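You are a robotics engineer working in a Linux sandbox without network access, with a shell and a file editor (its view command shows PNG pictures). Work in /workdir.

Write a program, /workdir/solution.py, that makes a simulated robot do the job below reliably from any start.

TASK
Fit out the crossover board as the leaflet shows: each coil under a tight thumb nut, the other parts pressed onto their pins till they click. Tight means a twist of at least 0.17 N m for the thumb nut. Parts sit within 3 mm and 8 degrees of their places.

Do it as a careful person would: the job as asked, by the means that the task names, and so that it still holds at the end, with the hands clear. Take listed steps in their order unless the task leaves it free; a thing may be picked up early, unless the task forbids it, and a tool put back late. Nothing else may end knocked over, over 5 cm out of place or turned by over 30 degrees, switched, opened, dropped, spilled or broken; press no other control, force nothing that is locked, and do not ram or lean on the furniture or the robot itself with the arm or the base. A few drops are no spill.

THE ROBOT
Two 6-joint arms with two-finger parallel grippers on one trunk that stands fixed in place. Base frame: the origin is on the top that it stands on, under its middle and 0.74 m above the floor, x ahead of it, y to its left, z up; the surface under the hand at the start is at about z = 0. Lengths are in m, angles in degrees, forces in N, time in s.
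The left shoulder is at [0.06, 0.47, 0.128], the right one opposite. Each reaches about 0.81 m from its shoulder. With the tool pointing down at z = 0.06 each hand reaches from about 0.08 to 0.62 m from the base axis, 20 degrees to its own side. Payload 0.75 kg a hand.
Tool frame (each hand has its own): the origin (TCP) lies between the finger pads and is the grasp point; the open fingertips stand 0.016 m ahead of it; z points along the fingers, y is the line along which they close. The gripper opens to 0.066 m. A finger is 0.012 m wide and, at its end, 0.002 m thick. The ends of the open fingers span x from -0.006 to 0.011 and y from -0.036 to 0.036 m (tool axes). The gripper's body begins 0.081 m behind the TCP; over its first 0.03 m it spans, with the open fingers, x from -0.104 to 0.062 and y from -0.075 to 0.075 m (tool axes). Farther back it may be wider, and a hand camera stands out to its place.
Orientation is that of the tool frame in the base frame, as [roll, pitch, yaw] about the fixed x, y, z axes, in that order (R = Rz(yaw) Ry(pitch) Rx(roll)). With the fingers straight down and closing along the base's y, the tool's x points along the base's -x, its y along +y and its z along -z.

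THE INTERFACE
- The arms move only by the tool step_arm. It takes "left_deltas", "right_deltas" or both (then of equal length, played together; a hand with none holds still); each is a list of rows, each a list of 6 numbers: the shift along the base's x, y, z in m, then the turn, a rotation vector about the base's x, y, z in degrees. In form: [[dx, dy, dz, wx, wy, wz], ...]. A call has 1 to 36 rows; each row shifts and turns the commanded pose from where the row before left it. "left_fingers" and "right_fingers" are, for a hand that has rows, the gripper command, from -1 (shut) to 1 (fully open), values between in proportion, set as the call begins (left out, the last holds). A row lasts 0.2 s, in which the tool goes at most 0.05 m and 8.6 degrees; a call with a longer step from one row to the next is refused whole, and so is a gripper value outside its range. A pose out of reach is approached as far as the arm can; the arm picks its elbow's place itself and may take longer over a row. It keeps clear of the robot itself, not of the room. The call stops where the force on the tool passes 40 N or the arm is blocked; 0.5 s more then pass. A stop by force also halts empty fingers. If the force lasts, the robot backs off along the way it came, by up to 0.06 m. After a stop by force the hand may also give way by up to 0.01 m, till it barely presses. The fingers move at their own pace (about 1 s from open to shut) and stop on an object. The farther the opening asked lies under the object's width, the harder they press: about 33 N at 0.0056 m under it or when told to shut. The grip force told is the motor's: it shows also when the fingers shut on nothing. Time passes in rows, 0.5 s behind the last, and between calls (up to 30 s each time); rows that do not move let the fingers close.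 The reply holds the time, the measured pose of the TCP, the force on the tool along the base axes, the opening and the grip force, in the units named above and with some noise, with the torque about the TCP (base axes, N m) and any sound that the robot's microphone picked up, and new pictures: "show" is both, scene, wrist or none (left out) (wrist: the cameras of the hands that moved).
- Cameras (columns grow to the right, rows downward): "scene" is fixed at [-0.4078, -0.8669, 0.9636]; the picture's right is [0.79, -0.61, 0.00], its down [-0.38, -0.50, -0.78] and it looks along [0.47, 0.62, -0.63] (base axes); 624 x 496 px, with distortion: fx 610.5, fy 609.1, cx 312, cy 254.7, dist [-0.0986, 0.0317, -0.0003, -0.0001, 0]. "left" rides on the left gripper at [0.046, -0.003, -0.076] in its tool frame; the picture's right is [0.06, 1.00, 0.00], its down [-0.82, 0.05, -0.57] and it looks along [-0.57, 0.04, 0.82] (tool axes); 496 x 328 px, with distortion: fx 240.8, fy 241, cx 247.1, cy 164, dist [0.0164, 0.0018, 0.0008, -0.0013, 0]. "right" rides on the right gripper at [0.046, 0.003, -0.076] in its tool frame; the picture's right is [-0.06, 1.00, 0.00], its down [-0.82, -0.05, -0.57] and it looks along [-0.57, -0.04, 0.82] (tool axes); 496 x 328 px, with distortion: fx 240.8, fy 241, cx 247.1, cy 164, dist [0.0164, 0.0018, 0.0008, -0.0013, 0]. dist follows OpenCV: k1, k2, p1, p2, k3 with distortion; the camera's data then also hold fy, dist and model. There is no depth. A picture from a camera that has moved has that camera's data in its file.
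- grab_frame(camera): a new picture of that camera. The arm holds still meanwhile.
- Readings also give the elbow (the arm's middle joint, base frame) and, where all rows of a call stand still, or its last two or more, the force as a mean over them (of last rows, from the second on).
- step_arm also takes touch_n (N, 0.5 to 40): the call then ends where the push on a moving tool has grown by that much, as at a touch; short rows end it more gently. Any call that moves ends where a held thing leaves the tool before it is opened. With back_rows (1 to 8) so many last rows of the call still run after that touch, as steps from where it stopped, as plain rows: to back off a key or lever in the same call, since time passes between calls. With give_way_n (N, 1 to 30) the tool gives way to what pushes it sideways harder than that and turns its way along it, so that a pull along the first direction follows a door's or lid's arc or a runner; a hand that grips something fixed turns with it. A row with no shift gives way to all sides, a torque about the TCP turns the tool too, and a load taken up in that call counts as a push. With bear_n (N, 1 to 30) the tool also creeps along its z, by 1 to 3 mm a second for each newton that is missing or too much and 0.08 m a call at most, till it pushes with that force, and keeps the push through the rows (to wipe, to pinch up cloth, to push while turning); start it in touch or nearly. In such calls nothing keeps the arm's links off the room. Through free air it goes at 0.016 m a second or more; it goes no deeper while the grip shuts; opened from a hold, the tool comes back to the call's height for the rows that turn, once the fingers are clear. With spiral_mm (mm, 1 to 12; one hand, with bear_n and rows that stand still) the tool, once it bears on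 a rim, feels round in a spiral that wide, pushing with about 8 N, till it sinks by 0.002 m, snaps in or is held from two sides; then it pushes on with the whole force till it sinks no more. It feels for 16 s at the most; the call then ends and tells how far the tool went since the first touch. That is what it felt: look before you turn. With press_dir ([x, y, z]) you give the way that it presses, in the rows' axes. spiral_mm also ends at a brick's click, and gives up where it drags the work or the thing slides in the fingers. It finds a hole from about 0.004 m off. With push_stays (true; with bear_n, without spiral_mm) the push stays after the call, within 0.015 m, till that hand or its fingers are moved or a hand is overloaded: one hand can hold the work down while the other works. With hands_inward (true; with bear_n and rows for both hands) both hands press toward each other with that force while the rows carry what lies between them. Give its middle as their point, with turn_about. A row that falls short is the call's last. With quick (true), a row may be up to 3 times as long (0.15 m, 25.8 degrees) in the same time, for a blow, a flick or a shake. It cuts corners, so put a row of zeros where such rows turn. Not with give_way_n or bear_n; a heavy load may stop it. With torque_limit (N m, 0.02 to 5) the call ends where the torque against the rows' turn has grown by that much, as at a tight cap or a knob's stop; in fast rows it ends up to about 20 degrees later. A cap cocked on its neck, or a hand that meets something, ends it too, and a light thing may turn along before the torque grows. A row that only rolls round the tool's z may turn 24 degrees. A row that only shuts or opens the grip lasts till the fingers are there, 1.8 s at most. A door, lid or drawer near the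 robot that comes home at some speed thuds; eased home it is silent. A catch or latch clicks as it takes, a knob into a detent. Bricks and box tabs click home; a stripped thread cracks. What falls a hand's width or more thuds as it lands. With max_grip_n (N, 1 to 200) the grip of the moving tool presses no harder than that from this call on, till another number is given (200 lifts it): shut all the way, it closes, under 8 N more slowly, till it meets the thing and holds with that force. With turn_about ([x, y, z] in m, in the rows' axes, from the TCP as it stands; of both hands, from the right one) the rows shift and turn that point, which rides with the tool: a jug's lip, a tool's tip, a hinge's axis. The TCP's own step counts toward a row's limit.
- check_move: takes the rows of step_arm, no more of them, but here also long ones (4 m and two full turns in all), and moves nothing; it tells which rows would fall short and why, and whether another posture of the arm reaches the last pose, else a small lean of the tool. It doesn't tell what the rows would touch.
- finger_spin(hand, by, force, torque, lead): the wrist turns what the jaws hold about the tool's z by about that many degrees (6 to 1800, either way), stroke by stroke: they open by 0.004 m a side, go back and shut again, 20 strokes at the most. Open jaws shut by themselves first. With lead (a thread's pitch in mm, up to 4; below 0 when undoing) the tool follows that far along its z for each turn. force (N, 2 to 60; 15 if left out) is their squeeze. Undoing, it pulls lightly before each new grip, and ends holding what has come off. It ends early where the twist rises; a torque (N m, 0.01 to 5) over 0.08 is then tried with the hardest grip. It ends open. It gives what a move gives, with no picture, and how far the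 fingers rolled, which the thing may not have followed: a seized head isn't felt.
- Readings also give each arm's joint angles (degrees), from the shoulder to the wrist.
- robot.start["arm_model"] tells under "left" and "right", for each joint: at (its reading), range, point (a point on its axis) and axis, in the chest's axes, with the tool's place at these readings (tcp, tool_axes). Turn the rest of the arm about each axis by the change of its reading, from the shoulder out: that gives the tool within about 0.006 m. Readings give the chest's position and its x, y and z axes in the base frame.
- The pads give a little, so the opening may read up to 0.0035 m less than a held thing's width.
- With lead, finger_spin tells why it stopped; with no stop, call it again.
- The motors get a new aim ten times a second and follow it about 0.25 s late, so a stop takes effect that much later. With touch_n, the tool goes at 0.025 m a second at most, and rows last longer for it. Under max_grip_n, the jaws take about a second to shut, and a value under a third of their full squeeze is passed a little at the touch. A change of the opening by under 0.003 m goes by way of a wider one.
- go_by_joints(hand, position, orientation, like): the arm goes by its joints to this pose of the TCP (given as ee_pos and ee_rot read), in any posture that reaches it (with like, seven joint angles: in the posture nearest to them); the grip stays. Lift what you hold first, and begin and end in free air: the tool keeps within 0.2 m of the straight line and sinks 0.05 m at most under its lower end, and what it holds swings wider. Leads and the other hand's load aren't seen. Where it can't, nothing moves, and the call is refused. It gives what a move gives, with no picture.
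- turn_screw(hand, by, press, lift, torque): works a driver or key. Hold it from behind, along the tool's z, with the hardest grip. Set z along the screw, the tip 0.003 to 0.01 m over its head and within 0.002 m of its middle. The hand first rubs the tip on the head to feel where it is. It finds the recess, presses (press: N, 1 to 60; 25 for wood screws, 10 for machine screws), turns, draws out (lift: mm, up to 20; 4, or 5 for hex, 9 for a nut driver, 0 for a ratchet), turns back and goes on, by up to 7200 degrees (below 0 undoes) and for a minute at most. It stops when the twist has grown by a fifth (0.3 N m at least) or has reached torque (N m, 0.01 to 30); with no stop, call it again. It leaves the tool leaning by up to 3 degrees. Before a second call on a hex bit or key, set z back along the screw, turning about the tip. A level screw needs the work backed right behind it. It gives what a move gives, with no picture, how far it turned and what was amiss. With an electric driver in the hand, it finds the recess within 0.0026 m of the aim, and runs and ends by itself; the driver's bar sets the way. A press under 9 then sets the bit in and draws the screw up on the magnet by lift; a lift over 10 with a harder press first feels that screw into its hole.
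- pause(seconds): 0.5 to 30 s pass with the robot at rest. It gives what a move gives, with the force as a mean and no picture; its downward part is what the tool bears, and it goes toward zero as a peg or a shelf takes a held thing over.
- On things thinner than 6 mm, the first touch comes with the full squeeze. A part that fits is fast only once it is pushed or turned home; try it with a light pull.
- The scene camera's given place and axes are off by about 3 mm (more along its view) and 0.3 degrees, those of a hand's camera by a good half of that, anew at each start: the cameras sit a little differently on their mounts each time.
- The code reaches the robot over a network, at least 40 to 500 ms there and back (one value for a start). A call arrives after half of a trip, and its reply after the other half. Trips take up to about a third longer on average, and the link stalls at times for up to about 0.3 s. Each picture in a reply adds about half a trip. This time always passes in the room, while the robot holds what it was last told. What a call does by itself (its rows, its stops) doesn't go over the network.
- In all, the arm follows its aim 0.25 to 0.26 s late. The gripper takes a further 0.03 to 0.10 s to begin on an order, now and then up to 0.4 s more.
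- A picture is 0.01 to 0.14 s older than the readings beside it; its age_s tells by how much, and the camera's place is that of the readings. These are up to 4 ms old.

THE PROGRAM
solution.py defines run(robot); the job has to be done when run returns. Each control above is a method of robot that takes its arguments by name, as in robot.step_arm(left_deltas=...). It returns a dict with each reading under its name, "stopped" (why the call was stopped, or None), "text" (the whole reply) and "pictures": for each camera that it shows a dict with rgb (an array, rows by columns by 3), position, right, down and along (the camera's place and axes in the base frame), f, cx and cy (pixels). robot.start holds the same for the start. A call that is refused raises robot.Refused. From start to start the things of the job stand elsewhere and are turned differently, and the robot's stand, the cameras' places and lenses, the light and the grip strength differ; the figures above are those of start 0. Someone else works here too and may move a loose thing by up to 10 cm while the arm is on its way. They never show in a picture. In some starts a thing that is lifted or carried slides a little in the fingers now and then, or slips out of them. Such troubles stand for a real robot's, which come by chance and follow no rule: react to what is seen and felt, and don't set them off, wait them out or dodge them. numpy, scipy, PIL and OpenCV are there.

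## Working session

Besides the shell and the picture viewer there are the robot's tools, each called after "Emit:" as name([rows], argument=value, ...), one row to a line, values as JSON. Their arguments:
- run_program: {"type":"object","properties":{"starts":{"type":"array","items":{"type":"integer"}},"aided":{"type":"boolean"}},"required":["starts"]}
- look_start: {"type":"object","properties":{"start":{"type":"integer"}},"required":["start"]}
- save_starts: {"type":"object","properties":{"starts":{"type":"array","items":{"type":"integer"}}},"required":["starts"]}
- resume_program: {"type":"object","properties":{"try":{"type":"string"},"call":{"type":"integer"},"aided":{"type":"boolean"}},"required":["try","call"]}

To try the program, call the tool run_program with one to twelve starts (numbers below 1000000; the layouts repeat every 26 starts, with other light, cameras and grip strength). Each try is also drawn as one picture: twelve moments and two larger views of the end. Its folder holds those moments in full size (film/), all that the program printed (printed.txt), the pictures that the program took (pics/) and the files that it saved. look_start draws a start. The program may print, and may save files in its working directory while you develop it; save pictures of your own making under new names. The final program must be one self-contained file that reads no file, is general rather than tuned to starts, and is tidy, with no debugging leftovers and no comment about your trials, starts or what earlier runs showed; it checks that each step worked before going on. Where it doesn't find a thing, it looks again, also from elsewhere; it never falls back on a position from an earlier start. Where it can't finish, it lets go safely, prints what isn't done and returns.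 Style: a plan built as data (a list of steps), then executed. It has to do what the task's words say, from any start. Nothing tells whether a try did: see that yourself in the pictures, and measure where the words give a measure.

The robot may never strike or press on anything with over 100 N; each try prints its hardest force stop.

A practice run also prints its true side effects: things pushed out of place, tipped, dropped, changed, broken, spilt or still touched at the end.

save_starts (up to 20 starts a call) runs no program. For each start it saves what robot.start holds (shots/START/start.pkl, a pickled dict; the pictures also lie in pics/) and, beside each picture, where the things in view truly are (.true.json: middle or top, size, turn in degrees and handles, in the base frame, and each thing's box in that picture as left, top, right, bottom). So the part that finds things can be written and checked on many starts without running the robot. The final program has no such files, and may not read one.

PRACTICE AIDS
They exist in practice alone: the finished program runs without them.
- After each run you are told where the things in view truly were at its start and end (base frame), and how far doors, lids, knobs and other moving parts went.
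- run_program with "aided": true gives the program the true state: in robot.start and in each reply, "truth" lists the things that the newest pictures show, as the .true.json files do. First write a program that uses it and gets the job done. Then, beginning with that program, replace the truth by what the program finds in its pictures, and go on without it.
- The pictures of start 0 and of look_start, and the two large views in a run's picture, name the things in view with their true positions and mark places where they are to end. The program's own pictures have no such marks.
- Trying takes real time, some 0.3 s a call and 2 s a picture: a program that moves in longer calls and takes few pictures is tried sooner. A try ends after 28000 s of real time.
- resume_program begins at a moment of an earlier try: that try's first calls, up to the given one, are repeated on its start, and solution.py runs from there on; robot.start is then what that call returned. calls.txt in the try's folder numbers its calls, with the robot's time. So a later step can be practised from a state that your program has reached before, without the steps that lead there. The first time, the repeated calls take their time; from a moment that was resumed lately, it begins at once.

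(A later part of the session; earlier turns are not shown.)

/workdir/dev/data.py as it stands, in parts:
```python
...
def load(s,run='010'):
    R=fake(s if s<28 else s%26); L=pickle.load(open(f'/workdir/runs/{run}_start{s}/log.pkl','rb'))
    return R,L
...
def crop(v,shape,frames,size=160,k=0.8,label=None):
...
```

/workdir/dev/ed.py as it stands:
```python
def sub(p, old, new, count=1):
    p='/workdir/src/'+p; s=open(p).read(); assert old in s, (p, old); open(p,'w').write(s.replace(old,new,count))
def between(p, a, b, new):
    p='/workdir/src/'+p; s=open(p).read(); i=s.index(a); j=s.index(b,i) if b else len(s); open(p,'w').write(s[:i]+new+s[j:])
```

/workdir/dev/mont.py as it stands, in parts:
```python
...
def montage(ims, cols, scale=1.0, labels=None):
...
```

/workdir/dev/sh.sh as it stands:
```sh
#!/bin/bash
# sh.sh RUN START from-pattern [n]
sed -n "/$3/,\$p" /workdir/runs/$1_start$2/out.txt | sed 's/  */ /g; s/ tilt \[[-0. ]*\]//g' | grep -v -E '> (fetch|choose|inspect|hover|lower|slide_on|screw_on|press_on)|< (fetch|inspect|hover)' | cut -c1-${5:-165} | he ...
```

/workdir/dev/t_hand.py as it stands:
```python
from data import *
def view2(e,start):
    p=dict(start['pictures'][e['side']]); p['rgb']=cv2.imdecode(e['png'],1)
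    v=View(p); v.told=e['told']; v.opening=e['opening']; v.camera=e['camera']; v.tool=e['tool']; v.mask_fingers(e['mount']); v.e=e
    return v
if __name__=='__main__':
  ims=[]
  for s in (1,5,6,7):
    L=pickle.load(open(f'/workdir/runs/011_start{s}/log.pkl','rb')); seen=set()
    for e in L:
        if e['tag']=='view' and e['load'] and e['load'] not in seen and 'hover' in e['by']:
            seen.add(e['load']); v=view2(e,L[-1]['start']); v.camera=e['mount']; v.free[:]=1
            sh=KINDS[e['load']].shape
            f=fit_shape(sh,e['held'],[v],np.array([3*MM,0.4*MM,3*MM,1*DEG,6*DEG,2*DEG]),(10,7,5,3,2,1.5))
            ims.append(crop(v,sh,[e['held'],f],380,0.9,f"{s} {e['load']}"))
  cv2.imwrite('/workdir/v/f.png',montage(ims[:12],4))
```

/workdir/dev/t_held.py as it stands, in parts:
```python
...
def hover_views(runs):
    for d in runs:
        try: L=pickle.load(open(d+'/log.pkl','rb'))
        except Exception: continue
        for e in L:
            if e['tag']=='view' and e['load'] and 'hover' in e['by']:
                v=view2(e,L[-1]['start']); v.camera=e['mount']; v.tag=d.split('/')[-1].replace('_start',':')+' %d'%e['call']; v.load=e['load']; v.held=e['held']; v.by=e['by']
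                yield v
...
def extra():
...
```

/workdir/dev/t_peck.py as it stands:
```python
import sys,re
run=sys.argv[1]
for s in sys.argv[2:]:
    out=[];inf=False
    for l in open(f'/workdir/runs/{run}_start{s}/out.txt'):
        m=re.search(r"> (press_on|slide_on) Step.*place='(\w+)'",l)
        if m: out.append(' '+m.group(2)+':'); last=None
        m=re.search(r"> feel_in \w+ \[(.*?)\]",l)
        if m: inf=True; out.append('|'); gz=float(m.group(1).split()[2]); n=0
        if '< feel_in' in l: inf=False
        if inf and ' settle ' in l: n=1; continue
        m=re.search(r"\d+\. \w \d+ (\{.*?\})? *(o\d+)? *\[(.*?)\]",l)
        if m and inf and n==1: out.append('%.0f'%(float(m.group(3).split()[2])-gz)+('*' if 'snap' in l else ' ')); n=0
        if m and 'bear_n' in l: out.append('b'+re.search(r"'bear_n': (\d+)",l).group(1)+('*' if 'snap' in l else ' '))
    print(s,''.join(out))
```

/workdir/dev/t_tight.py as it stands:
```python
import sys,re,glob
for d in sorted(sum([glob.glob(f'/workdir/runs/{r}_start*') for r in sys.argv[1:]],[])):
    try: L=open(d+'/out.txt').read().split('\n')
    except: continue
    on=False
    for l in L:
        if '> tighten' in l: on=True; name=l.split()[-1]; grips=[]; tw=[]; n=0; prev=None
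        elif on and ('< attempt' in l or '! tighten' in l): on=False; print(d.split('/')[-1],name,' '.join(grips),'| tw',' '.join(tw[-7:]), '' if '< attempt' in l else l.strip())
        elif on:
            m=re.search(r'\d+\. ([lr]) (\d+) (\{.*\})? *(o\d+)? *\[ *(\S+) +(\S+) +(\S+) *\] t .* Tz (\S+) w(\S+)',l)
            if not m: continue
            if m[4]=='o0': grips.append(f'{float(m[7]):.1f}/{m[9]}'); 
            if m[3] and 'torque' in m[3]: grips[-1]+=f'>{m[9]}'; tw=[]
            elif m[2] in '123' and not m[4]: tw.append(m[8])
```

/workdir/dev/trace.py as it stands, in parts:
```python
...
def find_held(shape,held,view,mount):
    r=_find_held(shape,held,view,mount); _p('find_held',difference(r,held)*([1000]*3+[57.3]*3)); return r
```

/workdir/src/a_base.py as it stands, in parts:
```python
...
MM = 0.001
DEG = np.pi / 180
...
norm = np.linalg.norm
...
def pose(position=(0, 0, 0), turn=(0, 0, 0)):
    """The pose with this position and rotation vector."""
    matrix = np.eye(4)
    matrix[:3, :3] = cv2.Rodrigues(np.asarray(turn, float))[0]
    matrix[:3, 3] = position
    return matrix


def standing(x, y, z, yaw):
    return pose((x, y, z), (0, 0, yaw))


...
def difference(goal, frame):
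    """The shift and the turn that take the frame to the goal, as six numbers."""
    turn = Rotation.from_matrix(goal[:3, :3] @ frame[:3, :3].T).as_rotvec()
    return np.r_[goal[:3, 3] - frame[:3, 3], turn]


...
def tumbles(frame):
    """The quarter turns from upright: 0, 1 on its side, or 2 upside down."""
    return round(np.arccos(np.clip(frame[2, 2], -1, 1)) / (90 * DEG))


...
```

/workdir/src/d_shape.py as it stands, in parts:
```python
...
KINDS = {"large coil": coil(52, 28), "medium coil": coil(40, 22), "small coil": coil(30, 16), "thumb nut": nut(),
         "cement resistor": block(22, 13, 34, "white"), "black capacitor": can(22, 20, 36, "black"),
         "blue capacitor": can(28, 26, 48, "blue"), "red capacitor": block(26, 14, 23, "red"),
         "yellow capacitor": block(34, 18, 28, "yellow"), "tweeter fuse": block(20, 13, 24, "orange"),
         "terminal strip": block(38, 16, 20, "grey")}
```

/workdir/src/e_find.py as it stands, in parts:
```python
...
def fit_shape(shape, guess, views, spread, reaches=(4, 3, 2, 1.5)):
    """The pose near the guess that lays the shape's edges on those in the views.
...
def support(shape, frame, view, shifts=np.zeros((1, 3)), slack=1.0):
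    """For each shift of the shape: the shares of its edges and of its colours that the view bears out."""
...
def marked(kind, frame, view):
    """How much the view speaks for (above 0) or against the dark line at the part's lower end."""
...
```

```bash
cd /workdir; python3 dev/t_peck.py 027 64 65 66 67 68 69 70 71 72 73 74 75; python3 dev/t_tight.py 027 | cut -c1-220 | head -60; grep -h find_held runs/027_start*/out.txt | awk '{$1="";print}' | python3 -c "
import sys,re
for l in sys.stdin:
    v=[float(x) for x in re.findall(r'-?\d+\.?\d*',l)]
    if abs(v[5])>3 or abs(v[4])>2 or abs(v[0])>1.5: print(v)"
```

```text
64 |-2 |-2 |-1 |5 0 |-1 |0 |0*|3*|5 5 |-0*|9 9 |9 6 6 6 6 6 6 6 6 |8 8 8 8 8 6 9 7 9 8 8 8 8 8 |7 7 7 7 6 6 6 |-0*|0*|5*|1*|-0*|3*
65 |1 |2 |-4 |-1 |-2 |-1 |1*|7 1*|1 b8*|6 6 |0 b8*|0*|5 6 6 6 6 6 0*|0*|0*|0*
66 |-2 |-3 |-0 |-0 |-2 |-2 |1*|0*|5 5 |1 b8*|6 6 |0 b8*|1*|1*|1*|-0*|0*
67 |-0 |-2 |-1 |-1 |1 |-2 |0*|-1*|5 5 |1 b8*|6 6 |0*|0*|1 b8*|0*|-0*|-0 b8*
68 |-4 |-0 |-3 |-0 |0 |-2 |1*|-0*|0 b8*|6 6 |1 b8*|1*|0*|0*|0*|0*
69 |0 |-1 |0 |-2 |-2 |3 |1*|6 6 6 0*|0 b8*|6 5 |0 b8*|7 7 7 7 7 7 1*|6 0*|1*|0*|1*
70 |-1 |-0 |-2 |-1 |-1 |-0 |0*|-0*|5 5 |-0*|5 5 |1 b8*|1*|-0*|0*|0*|0*
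71 |-1 |-1 |-3 |-1 |-2 |0 |1*|0*|5 6 |0 b8*|6 6 |-0*|7 7 7 2*|6 1 b8*|1 b8*|1*|1*
72 |-1 |-1 |0 |-1 |-1 |-2 |0*|0*|5 5 |-1 b8*|6 6 |-1 b8*|0*|1 b8*|6 6 6 6 0 b8*|0*|1*
73 |1 |-1 |-2 |-1 |2 |-1 |1*|0*|5 5 |0 b8*|5 6 |-0*|2*|2*|0 b8*|0*|1*
74 |0 |-1 |-2 |0 |-0 |-2 |0*|1*|5 5 |-0 b8*|6 6 |0 b8*|1 b8*|1 b8*|1*|0*|0*
75 |-0 |0 |-1 |-0 |-1 |-1 |1 b8*|1 b8*|0 b8*|0 b8*|-0*|1 b8*|0*|1*|7 1*
027_start64 L1 76.2/23.0>23.0 75.1/23.1>23.4 75.1/23.7>23.7 73.3/23.9>23.9 73.6/23.4>23.1 71.3/23.2>23.2 71.6/23.2>23.2 68.8/24.0>23.4 69.3/23.6>23.6 | tw 0.07 0.09 0.09 0.25 0.32 0.33 0.47 
027_start64 L2 69.7/23.7>23.6 68.2/24.2>24.2 68.1/23.6>23.6 67.0/23.4>23.4 66.7/23.2>23.2 65.5/23.3>23.2 64.0/23.4>23.4 64.3/24.0>23.2 64.1/23.7>23.2 | tw -0.03 0.33 0.32 0.38 
027_start64 L3 63.9/24.0>24.0 63.8/23.7>23.7 61.6/23.2>23.2 61.2/23.3>23.3 60.2/23.5>23.5 60.7/23.6>23.7 58.2/23.6>23.6 57.6/23.8>23.7 58.4/23.5>23.3 | tw -0.05 0.32 0.43 0.42 
027_start65 L1 76.1/23.4>23.4 75.6/23.4>23.4 74.7/23.6>23.6 73.9/23.5>23.3 73.1/23.7>23.8 71.9/24.1>24.1 70.9/23.7>23.2 69.7/23.0>23.1 69.2/23.5>23.4 | tw 0.34 0.25 0.25 0.13 0.02 0.17 0.36 
027_start65 L2 69.3/24.1>24.1 70.8/23.9>23.9 70.1/23.4>23.4 68.6/23.5>23.4 68.4/23.9>23.9 68.4/24.0>24.0 65.0/23.6>23.6 63.8/23.3>23.1 64.4/24.0>23.0 63.4/23.8>23.1 65.1/23.5>23.2 62.5/23.4>23.4 | tw 0.35 0.17 0.21 0.09 
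027_start65 L3 63.2/24.2>23.5 63.1/23.8>23.8 63.5/24.2>24.2 59.9/23.8>23.8 60.4/23.8>23.3 59.2/23.2>23.1 59.3/23.6>23.5 58.4/23.5>23.1 57.6/23.7>23.7 | tw 0.35 0.2 0.14 0.09 0.23 0.35 0.4 
027_start66 L1 77.0/23.9>23.5 77.1/23.7>23.7 75.0/23.8>23.8 73.8/23.8>23.7 72.3/24.1>24.1 72.2/23.7>23.7 69.8/23.9>23.8 69.7/23.8>22.9 69.2/23.4>23.4 | tw 0.23 0.3 0.34 0.36 
027_start66 L2 69.4/23.5>23.2 69.6/23.8>23.8 67.9/24.0>24.0 66.3/23.5>23.4 65.3/24.1>24.1 65.1/23.7>23.7 63.9/23.8>23.6 63.6/23.8>23.8 63.5/23.5>23.4 61.7/24.2>23.3 62.7/24.1>23.4 | tw 0.36 
027_start66 L3 64.0/23.3>23.3 63.5/24.3>24.1 62.6/23.7>23.7 62.2/23.6>23.5 59.4/24.1>24.1 59.4/23.5>23.5 59.5/23.8>24.0 59.0/23.8>22.8 57.4/24.1>23.4 58.0/23.9>23.4 58.7/24.0>24.2 58.9/23.8>23.5 | tw 0.21 0.17 0.12 0.1 0
027_start67 L1 75.2/23.7>23.4 75.7/23.9>23.9 74.0/23.3>23.2 73.2/23.7>23.6 72.7/23.9>24.0 71.9/23.3>23.2 72.0/23.5>23.1 70.4/23.6>22.8 70.4/23.1>23.3 | tw 0.27 0.43 0.39 
027_start67 L2 71.4/23.2>23.2 69.2/23.7>23.3 68.0/23.6>23.3 68.2/23.5>23.5 67.0/23.7>23.6 66.7/23.0>23.0 64.9/23.9>23.6 63.7/23.8>23.8 63.2/24.0>24.0 | tw 0.16 0.26 0.26 0.31 0.35 0.3 0.37 
027_start67 L3 65.0/23.3>23.3 61.8/23.7>23.7 62.5/23.8>23.8 62.2/23.2>23.2 61.0/23.6>23.6 58.9/23.8>23.8 60.3/23.3>23.3 58.6/23.9>23.0 58.1/23.9>23.2 | tw 0.16 0.3 0.3 0.32 0.3 0.35 0.47 
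027_start68 L1 76.8/23.1>23.1 77.1/23.9>23.9 74.4/23.7>23.7 73.9/23.1>23.1 72.9/23.9>23.8 71.7/23.9>23.9 71.6/23.1>23.4 69.5/23.8>23.4 69.6/23.6>23.4 | tw 0.38 
027_start68 L2 71.6/23.2>23.3 68.3/23.6>23.6 68.4/24.0>24.0 69.6/23.3>23.3 64.7/23.8>23.7 65.8/23.5>23.5 64.0/23.1>23.5 63.1/23.6>23.1 63.5/23.7>23.5 | tw 0.3 0.26 0.34 0.45 
027_start68 L3 64.2/23.8>23.8 63.9/23.6>23.6 62.9/23.5>23.4 62.5/23.8>23.8 61.0/24.0>24.0 59.9/23.5>23.5 58.9/23.6>23.7 56.0/23.9>23.6 56.5/23.6>23.8 | tw 0.34 0.25 0.21 0.09 0.16 0.28 0.36 
027_start69 L1 76.8/24.1>24.0 75.0/23.7>23.7 73.3/23.7>23.3 73.5/23.3>23.3 74.1/23.6>23.5 71.8/23.8>23.4 71.3/24.0>24.0 71.6/23.5>23.4 69.3/24.0>23.9 | tw 0.0 0.16 0.24 0.33 0.34 0.34 0.4 
027_start69 L2 68.7/23.3>23.3 67.7/23.7>23.7 68.2/23.9>23.9 66.7/23.7>23.7 66.0/23.4>23.4 66.8/23.0>23.0 65.2/23.7>23.6 64.4/23.9>23.1 64.3/23.4>23.3 61.6/24.0>23.7 | tw 0.03 0.43 
027_start69 L3 63.7/23.1>23.1 62.9/23.6>23.6 63.7/23.8>23.8 58.5/24.1>24.1 61.5/23.8>23.7 59.5/23.1>23.1 59.9/23.6>23.2 56.6/23.6>23.4 58.0/24.1>24.0 | tw 0.0 0.17 0.12 0.29 0.32 0.38 
027_start70 L1 75.2/23.8>23.7 75.2/24.0>24.0 74.0/23.1>23.2 74.4/23.7>23.7 71.8/23.1>23.2 72.1/23.5>23.5 70.0/23.5>23.5 67.9/23.0>23.0 | tw 0.31 0.41 0.44 
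027_start70 L2 69.0/23.3>23.2 69.2/23.3>23.3 66.8/23.6>23.3 67.9/24.0>24.0 66.2/23.9>23.9 66.3/23.1>23.3 65.9/23.2>23.2 64.6/23.6>23.3 63.0/23.3>23.2 | tw -0.01 0.31 0.34 0.42 
027_start70 L3 64.3/23.7>23.7 63.2/23.8>23.8 62.9/23.9>23.9 62.4/23.3>23.5 59.7/23.1>23.2 59.3/23.7>23.7 58.4/23.8>23.8 58.4/23.7>23.7 58.6/23.2>23.2 | tw -0.09 0.34 0.45 0.51 
027_start71 L1 76.5/23.3>23.3 74.9/23.7>23.7 73.4/23.3>23.4 73.8/23.6>23.4 73.6/23.6>23.2 71.6/24.1>24.1 70.6/23.2>23.2 69.6/23.5>23.2 68.2/23.5>23.5 | tw 0.35 0.43 0.42 
027_start71 L2 70.6/23.6>23.3 68.5/23.8>23.8 69.1/23.3>23.3 67.1/23.6>23.5 67.8/24.0>24.0 66.4/23.7>23.7 65.1/23.4>23.4 64.4/23.6>23.1 64.4/23.9>23.3 | tw 0.27 0.36 0.39 
027_start71 L3 64.4/23.4>23.4 62.5/23.4>23.4 64.4/23.7>23.7 62.5/23.2>23.2 62.5/23.6>23.3 59.0/23.9>23.9 59.7/23.3>23.6 58.6/23.7>23.2 55.7/23.8>23.2 | tw 0.27 0.39 0.47 
027_start72 L1 76.0/23.7>23.7 75.6/23.0>23.0 75.0/23.4>23.4 73.9/23.8>23.8 71.9/23.8>23.8 72.3/23.3>23.2 70.8/23.3>23.3 70.6/23.8>23.3 69.2/23.3>23.0 | tw 0.21 0.42 0.41 0.47 
027_start72 L2 70.8/23.3>23.2 69.9/23.5>23.4 69.9/23.9>23.9 68.1/23.9>23.9 65.8/23.5>23.3 65.8/22.9>22.9 62.8/23.8>23.7 64.2/23.9>23.9 62.0/23.8>23.4 | tw 0.18 0.19 0.24 0.38 0.37 0.51 
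027_start72 L3 65.9/23.1>23.1 63.6/23.9>23.8 63.6/23.7>23.7 61.6/23.7>23.6 61.9/23.2>23.2 60.3/23.8>23.8 60.2/23.9>23.9 57.2/23.4>23.3 57.0/24.0>23.6 | tw 0.14 0.12 0.22 0.23 0.34 0.4 0.45 
027_start73 L1 75.9/23.2>23.2 76.6/23.9>23.9 75.4/23.7>23.6 74.2/23.4>23.4 73.5/24.0>23.9 72.7/23.6>23.6 71.2/23.4>23.4 70.9/23.8>23.3 68.5/23.4>23.6 | tw 0.38 0.27 0.22 0.14 0.2 0.29 0.42 
027_start73 L2 68.8/23.5>23.2 68.5/23.6>23.6 69.8/23.8>23.8 67.5/23.0>23.0 67.1/23.7>23.7 64.0/23.9>23.9 65.8/23.3>23.3 65.2/23.4>23.4 63.1/23.9>23.3 | tw 0.31 0.41 0.36 
027_start73 L3 63.0/23.7>23.7 62.6/23.9>23.9 63.2/23.9>23.9 59.1/23.8>23.5 59.1/23.2>22.9 60.4/23.8>23.6 58.8/23.4>23.3 60.6/23.7>23.4 56.3/23.7>23.6 | tw 0.36 0.27 0.17 0.13 0.17 0.32 0.4 
027_start74 L1 76.5/23.4>23.3 74.7/23.9>23.9 73.8/23.8>23.8 73.3/23.3>23.3 73.2/24.1>24.1 70.7/23.9>23.9 70.4/23.4>22.9 70.2/23.9>23.3 68.2/23.8>23.8 | tw 0.21 0.2 0.24 0.32 0.34 0.36 
027_start74 L2 69.3/23.5>23.4 68.8/23.3>23.5 69.0/23.5>23.5 66.3/23.9>23.9 66.5/23.4>23.3 65.1/23.8>23.8 64.4/23.8>23.8 64.9/23.2>23.2 63.0/23.8>23.4 63.6/23.8>23.7 | tw 0.3 0.24 0.14 0.21 0.34 0.42 
027_start74 L3 65.1/24.0>24.0 65.2/23.6>23.6 63.0/23.2>23.2 63.1/23.9>23.9 60.3/24.1>24.1 60.6/23.6>23.6 60.2/23.6>23.3 59.0/23.7>23.3 57.9/23.7>23.3 | tw 0.38 0.4 0.35 0.28 0.37 
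027_start75 L1 75.4/23.7>23.7 74.6/23.6>23.4 74.4/23.3>23.3 73.7/23.8>23.7 71.0/23.3>23.3 72.5/23.7>23.6 69.3/23.2>23.2 70.1/23.5>23.3 70.4/23.3>23.3 | tw 0.24 0.29 0.31 0.36 
027_start75 L2 69.5/23.7>23.7 68.4/23.2>23.5 68.6/23.6>23.1 67.2/23.8>23.7 66.7/23.7>23.7 65.9/23.6>23.4 65.5/23.2>23.2 63.3/23.6>23.5 64.5/23.9>23.2 63.0/23.5>23.2 | tw 0.25 0.28 0.28 0.39 
027_start75 L3 65.2/23.7>23.7 64.1/23.2>22.8 62.6/23.6>23.6 62.5/23.9>23.9 60.7/23.4>23.3 61.0/23.6>23.6 58.8/24.3>24.3 57.2/23.8>23.8 57.7/23.4>23.4 | tw 0.13 0.37 0.43 0.35 0.34 0.45 
[1.3, 0.0, 3.2, -0.2, 2.6, 0.8]
[1.4, 0.2, 1.2, -0.0, 4.7, 5.8]
[1.9, 0.3, -1.1, -1.1, 3.7, -2.1]
[0.3, -0.3, 1.7, 1.4, 0.1, 3.1]
[-0.4, -0.4, 0.6, 1.8, 0.0, 3.2]
[-1.2, -0.1, 0.8, -0.0, 0.5, -9.0]
[0.1, -0.0, 1.0, -0.1, 0.4, -5.3]
[0.1, 0.0, 0.4, 0.0, 0.3, 3.3]
[0.1, 0.0, -0.0, -0.1, 0.1, -3.6]
[-0.5, 0.0, 0.4, -0.1, 0.6, -4.8]
[-0.7, -0.1, 0.4, 0.2, -0.3, 6.3]
[-0.9, -0.3, 0.7, 5.4, 0.0, 17.5]
```

```bash
cd /workdir; dev/sh.sh 027 64 "press_on Step(action='press_on', name='blue" 100 190 | grep -v -E "settle" | cut -c1-190 | head -90
```

```text
(no output)
```

```bash
cd /workdir; cat dev/t_tight.py; grep -n -E "find_held|> press_on|> grip|< fetch|! |> hover" runs/027_start64/out.txt | sed -n '/blue/,$p' | head -30 | cut -c1-200; for s in 64 65 66 67 68 69 70 71 72 73 74 75; do grep -E "find_held" runs/027_start$s/out.txt | grep -E "17\.5|-9\. " | sed "s/^/$s /"; done
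```

```text
import sys,re,glob
for d in sorted(sum([glob.glob(f'/workdir/runs/{r}_start*') for r in sys.argv[1:]],[])):
    try: L=open(d+'/out.txt').read().split('\n')
    except: continue
    on=False
    for l in L:
        if '> tighten' in l: on=True; name=l.split()[-1]; grips=[]; tw=[]; n=0; prev=None
        elif on and ('< attempt' in l or '! tighten' in l): on=False; print(d.split('/')[-1],name,' '.join(grips),'| tw',' '.join(tw[-7:]), '' if '< attempt' in l else l.strip())
        elif on:
            m=re.search(r'\d+\. ([lr]) (\d+) (\{.*\})? *(o\d+)? *\[ *(\S+) +(\S+) +(\S+) *\] t .* Tz (\S+) w(\S+)',l)
            if not m: continue
            if m[4]=='o0': grips.append(f'{float(m[7]):.1f}/{m[9]}'); 
            if m[3] and 'torque' in m[3]: grips[-1]+=f'>{m[9]}'; tw=[]
            elif m[2] in '123' and not m[4]: tw.append(m[8])
945:1381.7   > press_on press on the blue capacitor at C1
954:1392.1     > grip G(right w26 c0.1) blue capacitor@[ 311.3 -249.8   -0.3] yaw 70.9 tilt [-0. -0.]
963:1402.7      > hover right [203.7  48.1  22. ] yaw 89.9 tilt [ 0. -0.] 0
966:1406.8       find_held [-0.1 -0.1  1.5  0.1  1.   1. ]
981:1426.6     > grip G(left w26 c0.1) blue capacitor@[206.1  48.4  22.1] yaw 90.4 tilt [-0. -0.]
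988:1435.8    < fetch (left, [246. 163.  22.] yaw 179.9 tilt [0. 0.])
989:1435.8    > hover left [246. 163.  22.] yaw 179.9 tilt [0. 0.] 0
992:1442.7     find_held [ 1.3  0.   3.2 -0.2  2.6  0.8]
1009:1461.0    > hover left [246. 163.  22.] yaw 89.9 tilt [0. 0.] 0
1012:1466.3     find_held [ 1.4  0.2  1.2 -0.   4.7  5.8]
1064:1533.1    > hover left [246. 163.  22.] yaw 179.9 tilt [0. 0.] 0
1067:1538.4     find_held [ 1.9  0.3 -1.1 -1.1  3.7 -2.1]
1149:1649.7    > hover left [246. 163.  22.] yaw 89.9 tilt [0. 0.] 0
1152:1655.4     find_held [ 0.3 -0.3  1.7  1.4  0.1  3.1]
1192:1705.5   ! press_on it did not click
1196:1707.9     > hover left [204.   48.3  22.2] yaw 112.2 tilt [-0.7 -0.4] 0
1199:1711.8      find_held [ 0.6 -0.1 -0.2 -0.   0.7 -0.3]
1208:1722.3   > press_on press on the blue capacitor at C1
1226:1754.4     > grip G(left w26 c0.0) blue capacitor@[199.5  58.1  22.1] yaw 20.7 tilt [ 0. -0.]
1233:1763.6    < fetch (left, [246. 163.  22.] yaw 89.9 tilt [0. 0.])
1234:1763.6    > hover left [246. 163.  22.] yaw 89.9 tilt [0. 0.] 0
1237:1769.4     find_held [-0.5 -0.1  0.5  0.   0.1  0.5]
1256:1780.1   > press_on press on the red capacitor at C4
1265:1791.7     > grip G(right w14 c3.7) red capacitor@[403.5 -12.8  -0.1] yaw 129.0 tilt [0. 0.]
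1273:1801.5    < fetch (right, [245.6  -4.   22. ] yaw 89.9 tilt [0. 0.])
1274:1801.5    > hover right [245.6  -4.   22. ] yaw 89.9 tilt [0. 0.] 0
1295:1816.1   > press_on press on the yellow capacitor at C3
1303:1821.0     > grip G(right w18 c0.3) yellow capacitor@[  45.3 -246.8    0. ] yaw 42.3 tilt [0. 0.]
1310:1829.2    < fetch (right, [245.7  53.   22. ] yaw 89.9 tilt [0. 0.])
1311:1829.2    > hover right [245.7  53.   22. ] yaw 89.9 tilt [0. 0.] 0
65 1409.4     find_held [-1.2 -0.1  0.8 -0.   0.5 -9. ]
75 1040.8       find_held [-0.9 -0.3  0.7  5.4  0.  17.5]
```

```bash
cd /workdir/dev; cat > t_held5.py <<'EOF'
from t_held import *
ims=[]
for s,calls in ((64,None),(75,None),(65,None)):
    for v in hover_views([f'/workdir/runs/027_start{s}']):
        if not KINDS[v.load].is_can: continue
        sh=KINDS[v.load].shape; f=find_held(sh,v.held,v,v.camera); d=difference(f,v.held)*([1000]*3+[57.3]*3)
        if s==64 and v.load[:4]=='blue' or abs(d[5])>4:
            ims.append(crop(v,sh,[v.held,f],375,0.8,f"{v.tag} p{d[4]:.0f} y{d[5]:.0f}"))
cv2.imwrite('/tmp/a.png',montage(ims[:12],4))
EOF
OMP_NUM_THREADS=1 python3 t_held5.py; sed -n 974,1030p /workdir/runs/027_start64/out.txt | cut -c1-170
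```

```text
1415.5     move left cost 0.5 lean 0 w26 last cpu 0.3
1420.4     582. r 19   [ 281.2 -400.8  161. ] t [0.1 0. ] h-0.1 F 1.7 1.4 0.0 Tz 0.02 w35.8 0.0  
1420.4     > inspect left blue capacitor@[206.1  48.8  22. ] yaw 89.9 tilt [ 0. -0.] [206.1  46.8  50. ] yaw 89.9 tilt [-0. -0.]
1426.6      583. l 26  o66 [205.   47.  131.5] t [-0.   0.1] h-90.2 F 3.1 -6.9 0.7 Tz 0.01 w65.4 0.0  
1426.6      584. look 118
1426.6      find_at 0.96 [206.1  48.4  22.1] yaw 90.4 tilt [-0. -0.] moved [ 0.1 -0.4  0.1]
1426.6     < inspect 0.0004
1426.6     > grip G(left w26 c0.1) blue capacitor@[206.1  48.4  22.1] yaw 90.4 tilt [-0. -0.]
1429.1      585. l 8  o37 [206.9  47.1  96.6] t [-0.1 -0.1] h-89.6 F 0.0 2.9 -2.2 Tz -0.04 w37.8 0.1  
1429.1      settle [-0.8 -0.7 -1.6  0.1 -0.1  0. ] -> [-0.8 -0.7 -1.6  0.1 -0.1  0. ] 0
1432.5      586. l 14   [206.4  45.6  50.9] t [ 0.2 -0.1] h-89.5 F -1.1 1.8 -1.7 Tz -0.01 w37.8 0.2  
1432.5      settle [-0.3  0.8 -0.8  0.1  0.2 -0.1] -> [-0.3  0.8 -0.8  0.1  0.2 -0.1] 0
1433.6      587. l 1  o0 [205.7  45.   50.9] t [-0.1 -0.2] h-89.5 F 0.4 -2.3 -0.6 Tz -0.01 w24.5 32.6  
1435.8      588. l 8   [205.1  45.   79.4] t [-0.3 -0. ] h-89.4 F -0.3 -0.6 -1.0 Tz -0.02 w24.5 32.9  
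1435.8    < fetch (left, [246. 163.  22.] yaw 179.9 tilt [0. 0.])
1435.8    > hover left [246. 163.  22.] yaw 179.9 tilt [0. 0.] 0
1442.7     589. l 29   [250.2 163.   76. ] t [0.4 0.1] h0.1 F 2.4 -3.1 -0.5 Tz -0.02 w24.5 32.7  
1442.7     590. look 119
1442.7     find_held [ 1.3  0.   3.2 -0.2  2.6  0.8]
1442.7     print 97 [ 0.2  0.5  0.2  0.   0.  -0.1]
1442.7    < hover [249.  162.6  53.9] yaw -179.2 tilt [ 2.8 -0.3]
1442.7    > feel_in left [249.  162.6  53.9] yaw -179.2 tilt [ 2.8 -0.3] ((0, 0, 0), (0, 0, 0))
1445.3     591. l 7   [249.9 160.8  66.1] t [ 2.9 -0.5] h0.8 F 4.0 -6.3 5.3 Tz -0.02 w24.5 33.0  
1446.8       592. l 5   [249.5 161.3  66.1] t [ 3.1 -0.6] h0.9 F -0.3 1.2 -0.3 Tz -0.03 w24.5 32.9  
1448.5       593. l 5   [249.4 161.3  66.1] t [ 3.  -0.6] h0.9 F -1.2 2.5 4.7 Tz 0.02 w24.5 33.1  
1448.5     settle [-0.9  1.8 -2.1  0.2  0.1 -0. ] -> [-0.4  1.3 -2.2  0.3  0.2 -0.1] 2
1450.4     594. l 7   [256.8 160.6  63.2] t [ 3.9 -1.7] h1.2 F 2.7 0.4 15.2 Tz 0.08 w24.5 32.8  
1452.2     595. l 6   [255.  162.5  65.2] t [ 3.5 -1.3] h1.0 F 0.6 -0.3 -1.6 Tz 0.01 w24.5 33.5  
1454.0     596. l 6   [252.3 163.4  64.2] t [ 3.2 -0.6] h1.1 F 2.5 0.3 1.4 Tz -0.04 w24.5 32.9  
1455.6       597. l 5   [251.5 163.1  64.6] t [ 3.  -0.2] h1.1 F 5.3 -4.4 3.5 Tz 0.05 w24.5 32.9  
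1457.2       598. l 5   [251.3 163.   64.6] t [ 3.  -0.3] h0.8 F 2.3 0.0 1.4 Tz -0.01 w24.5 33.6  
1457.2     settle [-3.3 -0.7 -0.3  0.3  0.4 -0.4] -> [-2.2 -0.4 -0.7  0.   0.2 -0.1] 2
1459.2     599. l 7   [254.3 162.7  62.8] t [ 3.6 -1.3] h0.7 F 3.1 2.6 18.2 Tz 0.0 w24.5 32.9  
1461.0     600. l 6   [250.5 162.8  64.5] t [ 3.1 -0.8] h0.3 F 1.2 -0.6 -1.0 Tz -0.07 w24.5 32.8  
1461.0    < feel_in False
1461.0    > hover left [246. 163.  22.] yaw 89.9 tilt [0. 0.] 0
1466.3     601. l 22   [241.2 159.9  74.2] t [ 0.1 -2. ] h-89.6 F -0.1 -0.8 -1.2 Tz -0.05 w24.0 32.5  
1466.3     602. look 120
1466.3     find_held [ 1.4  0.2  1.2 -0.   4.7  5.8]
1466.3     print 202 [ 0.  -0.5 -0.  -0.1  0.1 -0. ]
1466.3    < hover [246.6 162.   55.7] yaw 96.5 tilt [ 0.1 -7.3]
1466.3    > feel_in left [246.6 162.   55.7] yaw 96.5 tilt [ 0.1 -7.3] ((0, 0, 0), (0, 0, 0), (0.0015, 0.0000, 0), (-0.0013, 0.0007, 0), (0.0009, -0.0012, 0), (-0.0003, 0
1468.7     603. l 6   [243.6 160.4  66.3] t [ 0.3 -7.4] h-83.8 F 0.0 1.5 0.7 Tz 0.07 w24.0 32.7  
1470.3       604. l 5   [243.7 160.3  66.3] t [ 0.3 -7.3] h-83.9 F -1.8 1.4 0.0 Tz 0.08 w24.0 33.3  
1471.9       605. l 5   [244.5 160.4  66.2] t [ 0.1 -7.3] h-84.1 F -2.2 0.8 0.9 Tz -0.01 w24.0 33.4  
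1471.9     settle [ 3.   1.6 -0.7  0.1  0.3  0.2] -> [ 2.1  1.5 -0.5 -0.   0.1  0.6] 2
1473.9     606. l 7   [247.2 156.8  64.7] t [ 0.8 -8.7] h-83.8 F -2.2 -1.3 14.1 Tz 0.02 w24.0 33.2  
1475.7     607. l 6   [248.  159.5  66.9] t [ 0.7 -8.4] h-83.9 F -0.1 -0.5 -1.7 Tz 0.0 w24.0 32.8  
1477.3     608. l 5   [248.4 161.1  66.3] t [ 0.4 -7.4] h-83.4 F 1.5 -3.9 4.3 Tz -0.02 w24.0 33.4  
1478.8       609. l 5   [246.8 165.2  65. ] t [ 0.1 -7.2] h-83.5 F 0.1 0.8 0.3 Tz 0.04 w24.0 32.4  
1480.4       610. l 5   [246.8 164.1  63.6] t [-0.1 -6.9] h-83.5 F -0.7 1.4 -0.6 Tz -0.03 w24.0 33.4  
1480.4     settle [-1.8  0.8 -0.6  0.1  0.3 -0.2] -> [-0.2 -2.2  2.  -0.4 -0.2 -0. ] 2
1482.2     611. l 6   [248.5 161.1  61.9] t [ 0.6 -7.7] h-83.3 F -3.2 6.2 13.6 Tz 0.07 w24.0 33.1  
1484.0     612. l 6   [248.7 163.   64. ] t [ 0.6 -7.2] h-83.3 F -0.1 -0.7 -0.9 Tz -0.04 w24.0 33.2  
1485.6     613. l 5   [248.3 162.6  65.2] t [ 0.3 -7.3] h-83.6 F 0.7 -1.9 0.1 Tz -0.04 w24.0 33.3  
1485.6     settle [-0.2 -0.6  0.5 -0.   0.2  0. ] -> [-0.2 -0.6  0.5 -0.   0.2  0. ] 0
1487.6     614. l 7   [249.8 160.7  61.7] t [ 0.5 -7.6] h-83.5 F -2.6 4.9 13.7 Tz 0.06 w24.0 33.1  
```

View /tmp/a.png

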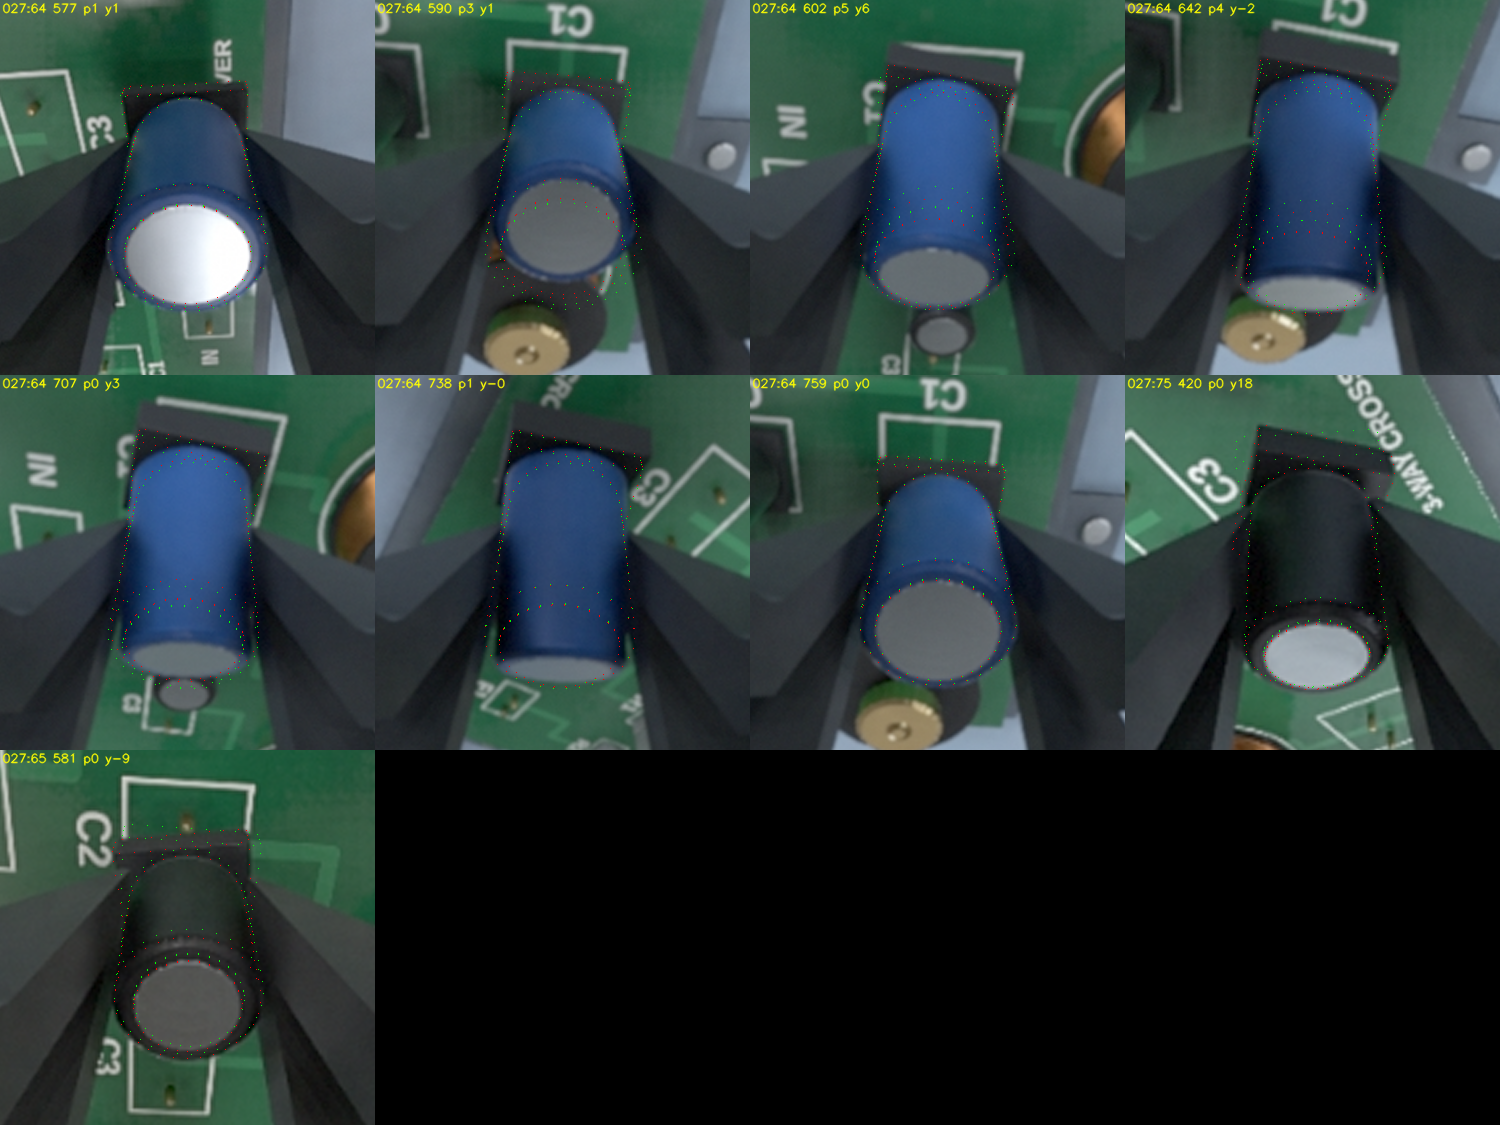

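```bash
cd /workdir/dev; cat > /tmp/fix.py <<'EOF'
import sys
sys.path.insert(0,'/workdir/dev')
from ed import between
between('e_find.py','def find_held(','def marked(','''def find_held(shape, held, view, mount):
    """The pose in the tool's frame of a round part that may have slid, tipped or turned between the pads."""
    view = copy(view)
    view.camera = mount
    spread = np.r_[np.array([2, 0.1, 2]) * MM, np.array([0.1, 5, 10]) * DEG]

    def best(starts):
        return max((fit_shape(shape, start, [view], spread, (8, 6, 4, 3, 2, 1.5)) for start in starts),
                   key=lambda frame: support(shape, frame, view, slack=0.5)[0][0])

    held = best(pose((0, 0, slide * MM), (0, tilt * DEG, 0)) @ held for slide, tilt in product((0, 5, 10), (0, 10, 20)))
    return best(held @ standing(0, 0, 0, yaw * DEG) for yaw in range(-21, 22, 7))


''')
EOF
python3 /tmp/fix.py; cat > t_held6.py <<'EOF'
from t_held import *
from t_held4 import find_held as old
ims=[];D=[]
vs=list(extra())+[v for v in hover_views(sorted(glob.glob('/workdir/runs/02[0-7]_*'))) if KINDS[v.load].is_can and tumbles(v.held)==2]
for v in vs:
    sh=KINDS[v.load].shape
    f=find_held(sh,v.held,v,v.camera); g=old(sh,v.held,v)
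    d=difference(f,v.held)*([1000]*3+[57.3]*3); e=difference(g,v.held)*([1000]*3+[57.3]*3); sc=support(sh,f,v)[0][0]; D.append([*d,sc])
    if abs(d-e)[3:].max()>2.5 or abs(d-e)[:3].max()>1.5 or sc<0.8:
        print(v.tag,v.load[:5],d,e,'%.2f %.2f'%(sc,support(sh,g,v)[0][0]))
        ims.append(crop(v,sh,[g,f],300,0.8,f"{v.tag} z{d[2]:.0f} p{d[4]:.0f} y{d[5]:.0f}"))
a=np.array(D); print(len(a),'med',np.median(a,0),'mad',1.48*np.median(abs(a-np.median(a,0)),0))
cv2.imwrite('/tmp/a.png',montage(ims[:20],5))
EOF
OMP_NUM_THREADS=1 python3 t_held6.py
```

```text
026:58 716 blue  [ 3.68  0.32  1.75  0.77 15.09  9.78] [ 2.64 -0.31  0.26  1.58  8.61 11.98] 0.90 0.80
020:12 119 black [-1.58 -0.24  4.34  0.51  1.29  0.05] [-0.57  0.01  0.55 -0.07 -0.21  0.78] 0.87 0.86
021:15 398 black [-1.19  0.24  2.35 -0.35  0.79 12.36] [-0.78 -0.02  0.44  0.06 -0.16 14.38] 0.89 0.88
021:20 275 black [ 0.56  0.17 -0.04 -0.34  1.43 -5.61] [ 1.4  -0.09 -0.36  0.33  2.52 -0.08] 0.84 0.84
023:12 450 blue  [-1.73  0.08  3.38 -0.35  1.18  0.27] [-1.24 -0.02  1.58 -0.07  0.6   1.03] 0.89 0.88
023:9 528 blue  [ 2.46 -0.22  0.39  1.7  11.19 11.34] [ 1.72 -0.2  -1.55  0.9   4.8  10.56] 0.90 0.81
023:9 580 blue  [ 2.71 -0.14  2.06  1.63 11.95 13.37] [ 2.1  -0.11 -0.58  0.68  5.53  9.68] 0.89 0.82
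023:9 613 blue  [ 3.87  0.22 -0.56  0.75 13.82 10.29] [ 3.29  0.14 -1.28  0.62 10.21 10.82] 0.89 0.86
025:33 549 black [-0.61  0.3   3.71 -0.67  1.6   0.57] [0.14 0.   1.17 0.06 0.49 2.42] 0.88 0.86
025:33 577 blue  [-0.6   0.01  2.32 -0.15  0.52  0.87] [-0.14 -0.03  0.58 -0.07 -0.11  0.74] 0.88 0.86
027:64 590 blue  [-0.67  0.17  9.69 -0.08  0.25  1.8 ] [ 1.26  0.04  3.24 -0.17  2.59  0.78] 0.87 0.62
027:64 602 blue  [ 7.03  0.52  2.17 -0.21 19.04  2.83] [ 1.37  0.16  1.24 -0.01  4.69  5.76] 0.89 0.68
027:64 642 blue  [ 9.68  0.13 -2.63 -0.02 24.12  0.63] [ 1.89  0.28 -1.12 -1.12  3.66 -2.08] 0.89 0.60
027:64 707 blue  [ 8.29 -0.5   0.65  3.24 21.48  4.1 ] [ 0.3  -0.3   1.68  1.35  0.06  3.08] 0.91 0.65
027:64 738 blue  [ 9.92  0.19 -2.6  -0.01 26.03  0.38] [ 0.6  -0.08 -0.25 -0.    0.68 -0.32] 0.91 0.66
027:71 505 blue  [ 0.    0.03  0.49 -0.05  0.29  0.07] [0.08 0.02 0.4  0.01 0.34 3.34] 0.83 0.86
027:72 424 black [-1.36  0.01  0.95 -0.02 -0.1   1.06] [-0.49  0.04  0.37 -0.13  0.61 -4.83] 0.84 0.85
238 med [-0.51  0.02  0.65 -0.01  0.35  0.38  0.88] mad [0.66 0.1  0.74 0.14 0.33 1.39 0.02]
```

View /tmp/a.png

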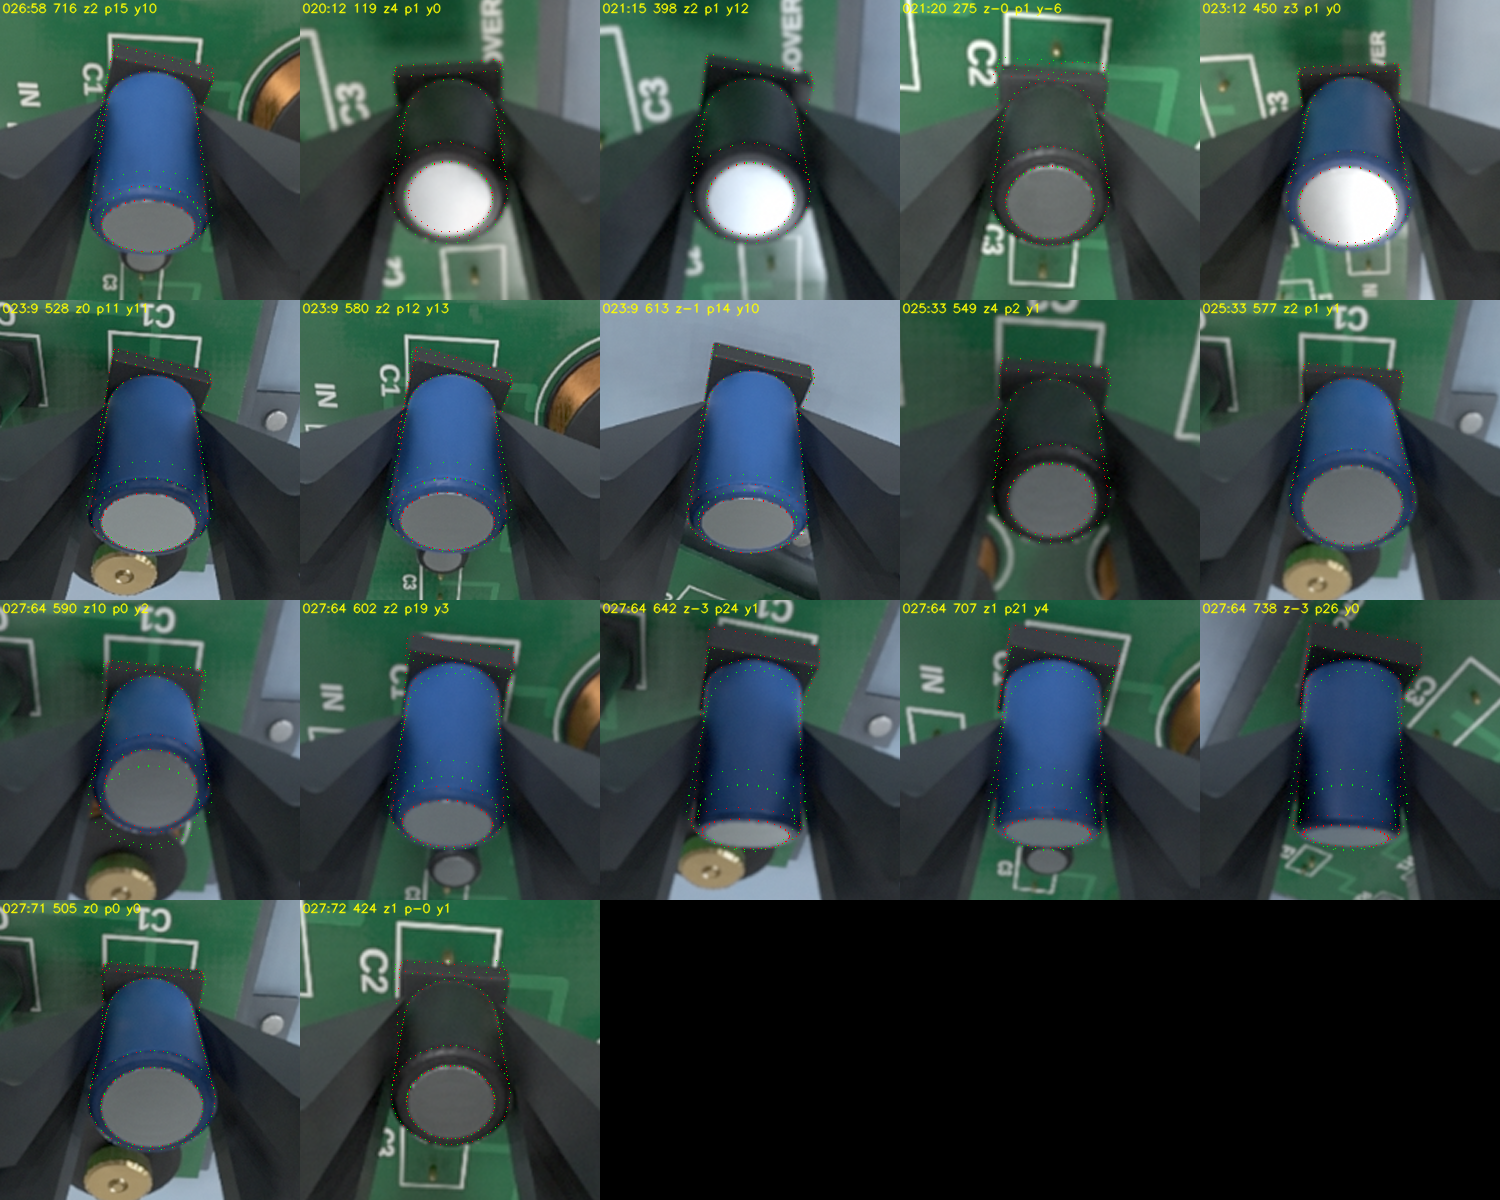

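```bash
cd /workdir/dev; cat > /tmp/fix.py <<'EOF'
import sys
sys.path.insert(0,'/workdir/dev')
from ed import between
between('e_find.py','def find_held(','def marked(','''def find_held(shape, held, view, mount):
    """The pose in the tool's frame of a round part that may have slid, tipped or turned between the pads."""
    view = copy(view)
    view.camera = mount
    spread = np.r_[np.array([2, 0.1, 2]) * MM, np.array([0.1, 5, 10]) * DEG]

    def best(starts):
        """The best fit from these starts; in doubt, the nearest to where the part was gripped."""
        return max((fit_shape(shape, start, [view], spread, (8, 6, 4, 3, 2, 1.5)) for start in starts),
                   key=lambda frame: support(shape, frame, view, slack=0.5)[0][0] - 10 * norm((frame - held)[:3, 3]))

    body = best(pose((0, 0, slide * MM), (0, tilt * DEG, 0)) @ held for slide, tilt in product((0, 5, 10), (0, 10, 20)))
    return best(body @ standing(0, 0, 0, yaw * DEG) for yaw in range(-21, 22, 7))


''')
EOF
python3 /tmp/fix.py; OMP_NUM_THREADS=1 python3 t_held6.py; awk 'length>120 {print FILENAME": "FNR": "length}' ../src/*.py
```

```text
026:58 716 blue  [ 3.68  0.32  1.75  0.77 15.09  9.78] [ 2.64 -0.31  0.26  1.58  8.61 11.98] 0.90 0.80
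021:16 464 blue  [-0.41  0.05  0.67  0.05  0.19  4.6 ] [-0.33  0.02  0.72  0.03  0.34  1.63] 0.86 0.84
021:20 275 black [ 0.56  0.17 -0.04 -0.34  1.43 -5.61] [ 1.4  -0.09 -0.36  0.33  2.52 -0.08] 0.84 0.84
023:25 555 black [-0.8   0.08  0.5  -0.01  0.35  1.04] [-0.52  0.06  0.06 -0.04  0.38 -1.48] 0.86 0.88
023:9 528 blue  [ 2.46 -0.22  0.39  1.7  11.19 11.34] [ 1.72 -0.2  -1.55  0.9   4.8  10.56] 0.90 0.81
023:9 580 blue  [ 2.71 -0.14  2.06  1.63 11.95 13.37] [ 2.1  -0.11 -0.58  0.68  5.53  9.68] 0.89 0.82
023:9 613 blue  [ 3.87  0.22 -0.56  0.75 13.82 10.29] [ 3.29  0.14 -1.28  0.62 10.21 10.82] 0.89 0.86
027:64 590 blue  [-0.67  0.17  9.69 -0.08  0.25  1.8 ] [ 1.26  0.04  3.24 -0.17  2.59  0.78] 0.87 0.62
027:64 602 blue  [ 6.78  0.15  2.53  1.53 19.02  7.96] [ 1.37  0.16  1.24 -0.01  4.69  5.76] 0.89 0.68
027:64 642 blue  [ 9.68  0.13 -2.63 -0.02 24.12  0.63] [ 1.89  0.28 -1.12 -1.12  3.66 -2.08] 0.89 0.60
027:64 707 blue  [ 8.29 -0.5   0.65  3.24 21.48  4.1 ] [ 0.3  -0.3   1.68  1.35  0.06  3.08] 0.91 0.65
027:64 738 blue  [ 9.92  0.19 -2.6  -0.01 26.03  0.38] [ 0.6  -0.08 -0.25 -0.    0.68 -0.32] 0.91 0.66
027:71 505 blue  [ 0.01 -0.03  0.46  0.05  0.27  0.54] [0.08 0.02 0.4  0.01 0.34 3.34] 0.84 0.86
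027:72 424 black [-1.36  0.01  0.95 -0.02 -0.1   1.06] [-0.49  0.04  0.37 -0.13  0.61 -4.83] 0.84 0.85
238 med [-0.47  0.01  0.62 -0.    0.33  0.45  0.88] mad [0.65 0.09 0.69 0.12 0.33 1.33 0.02]
```

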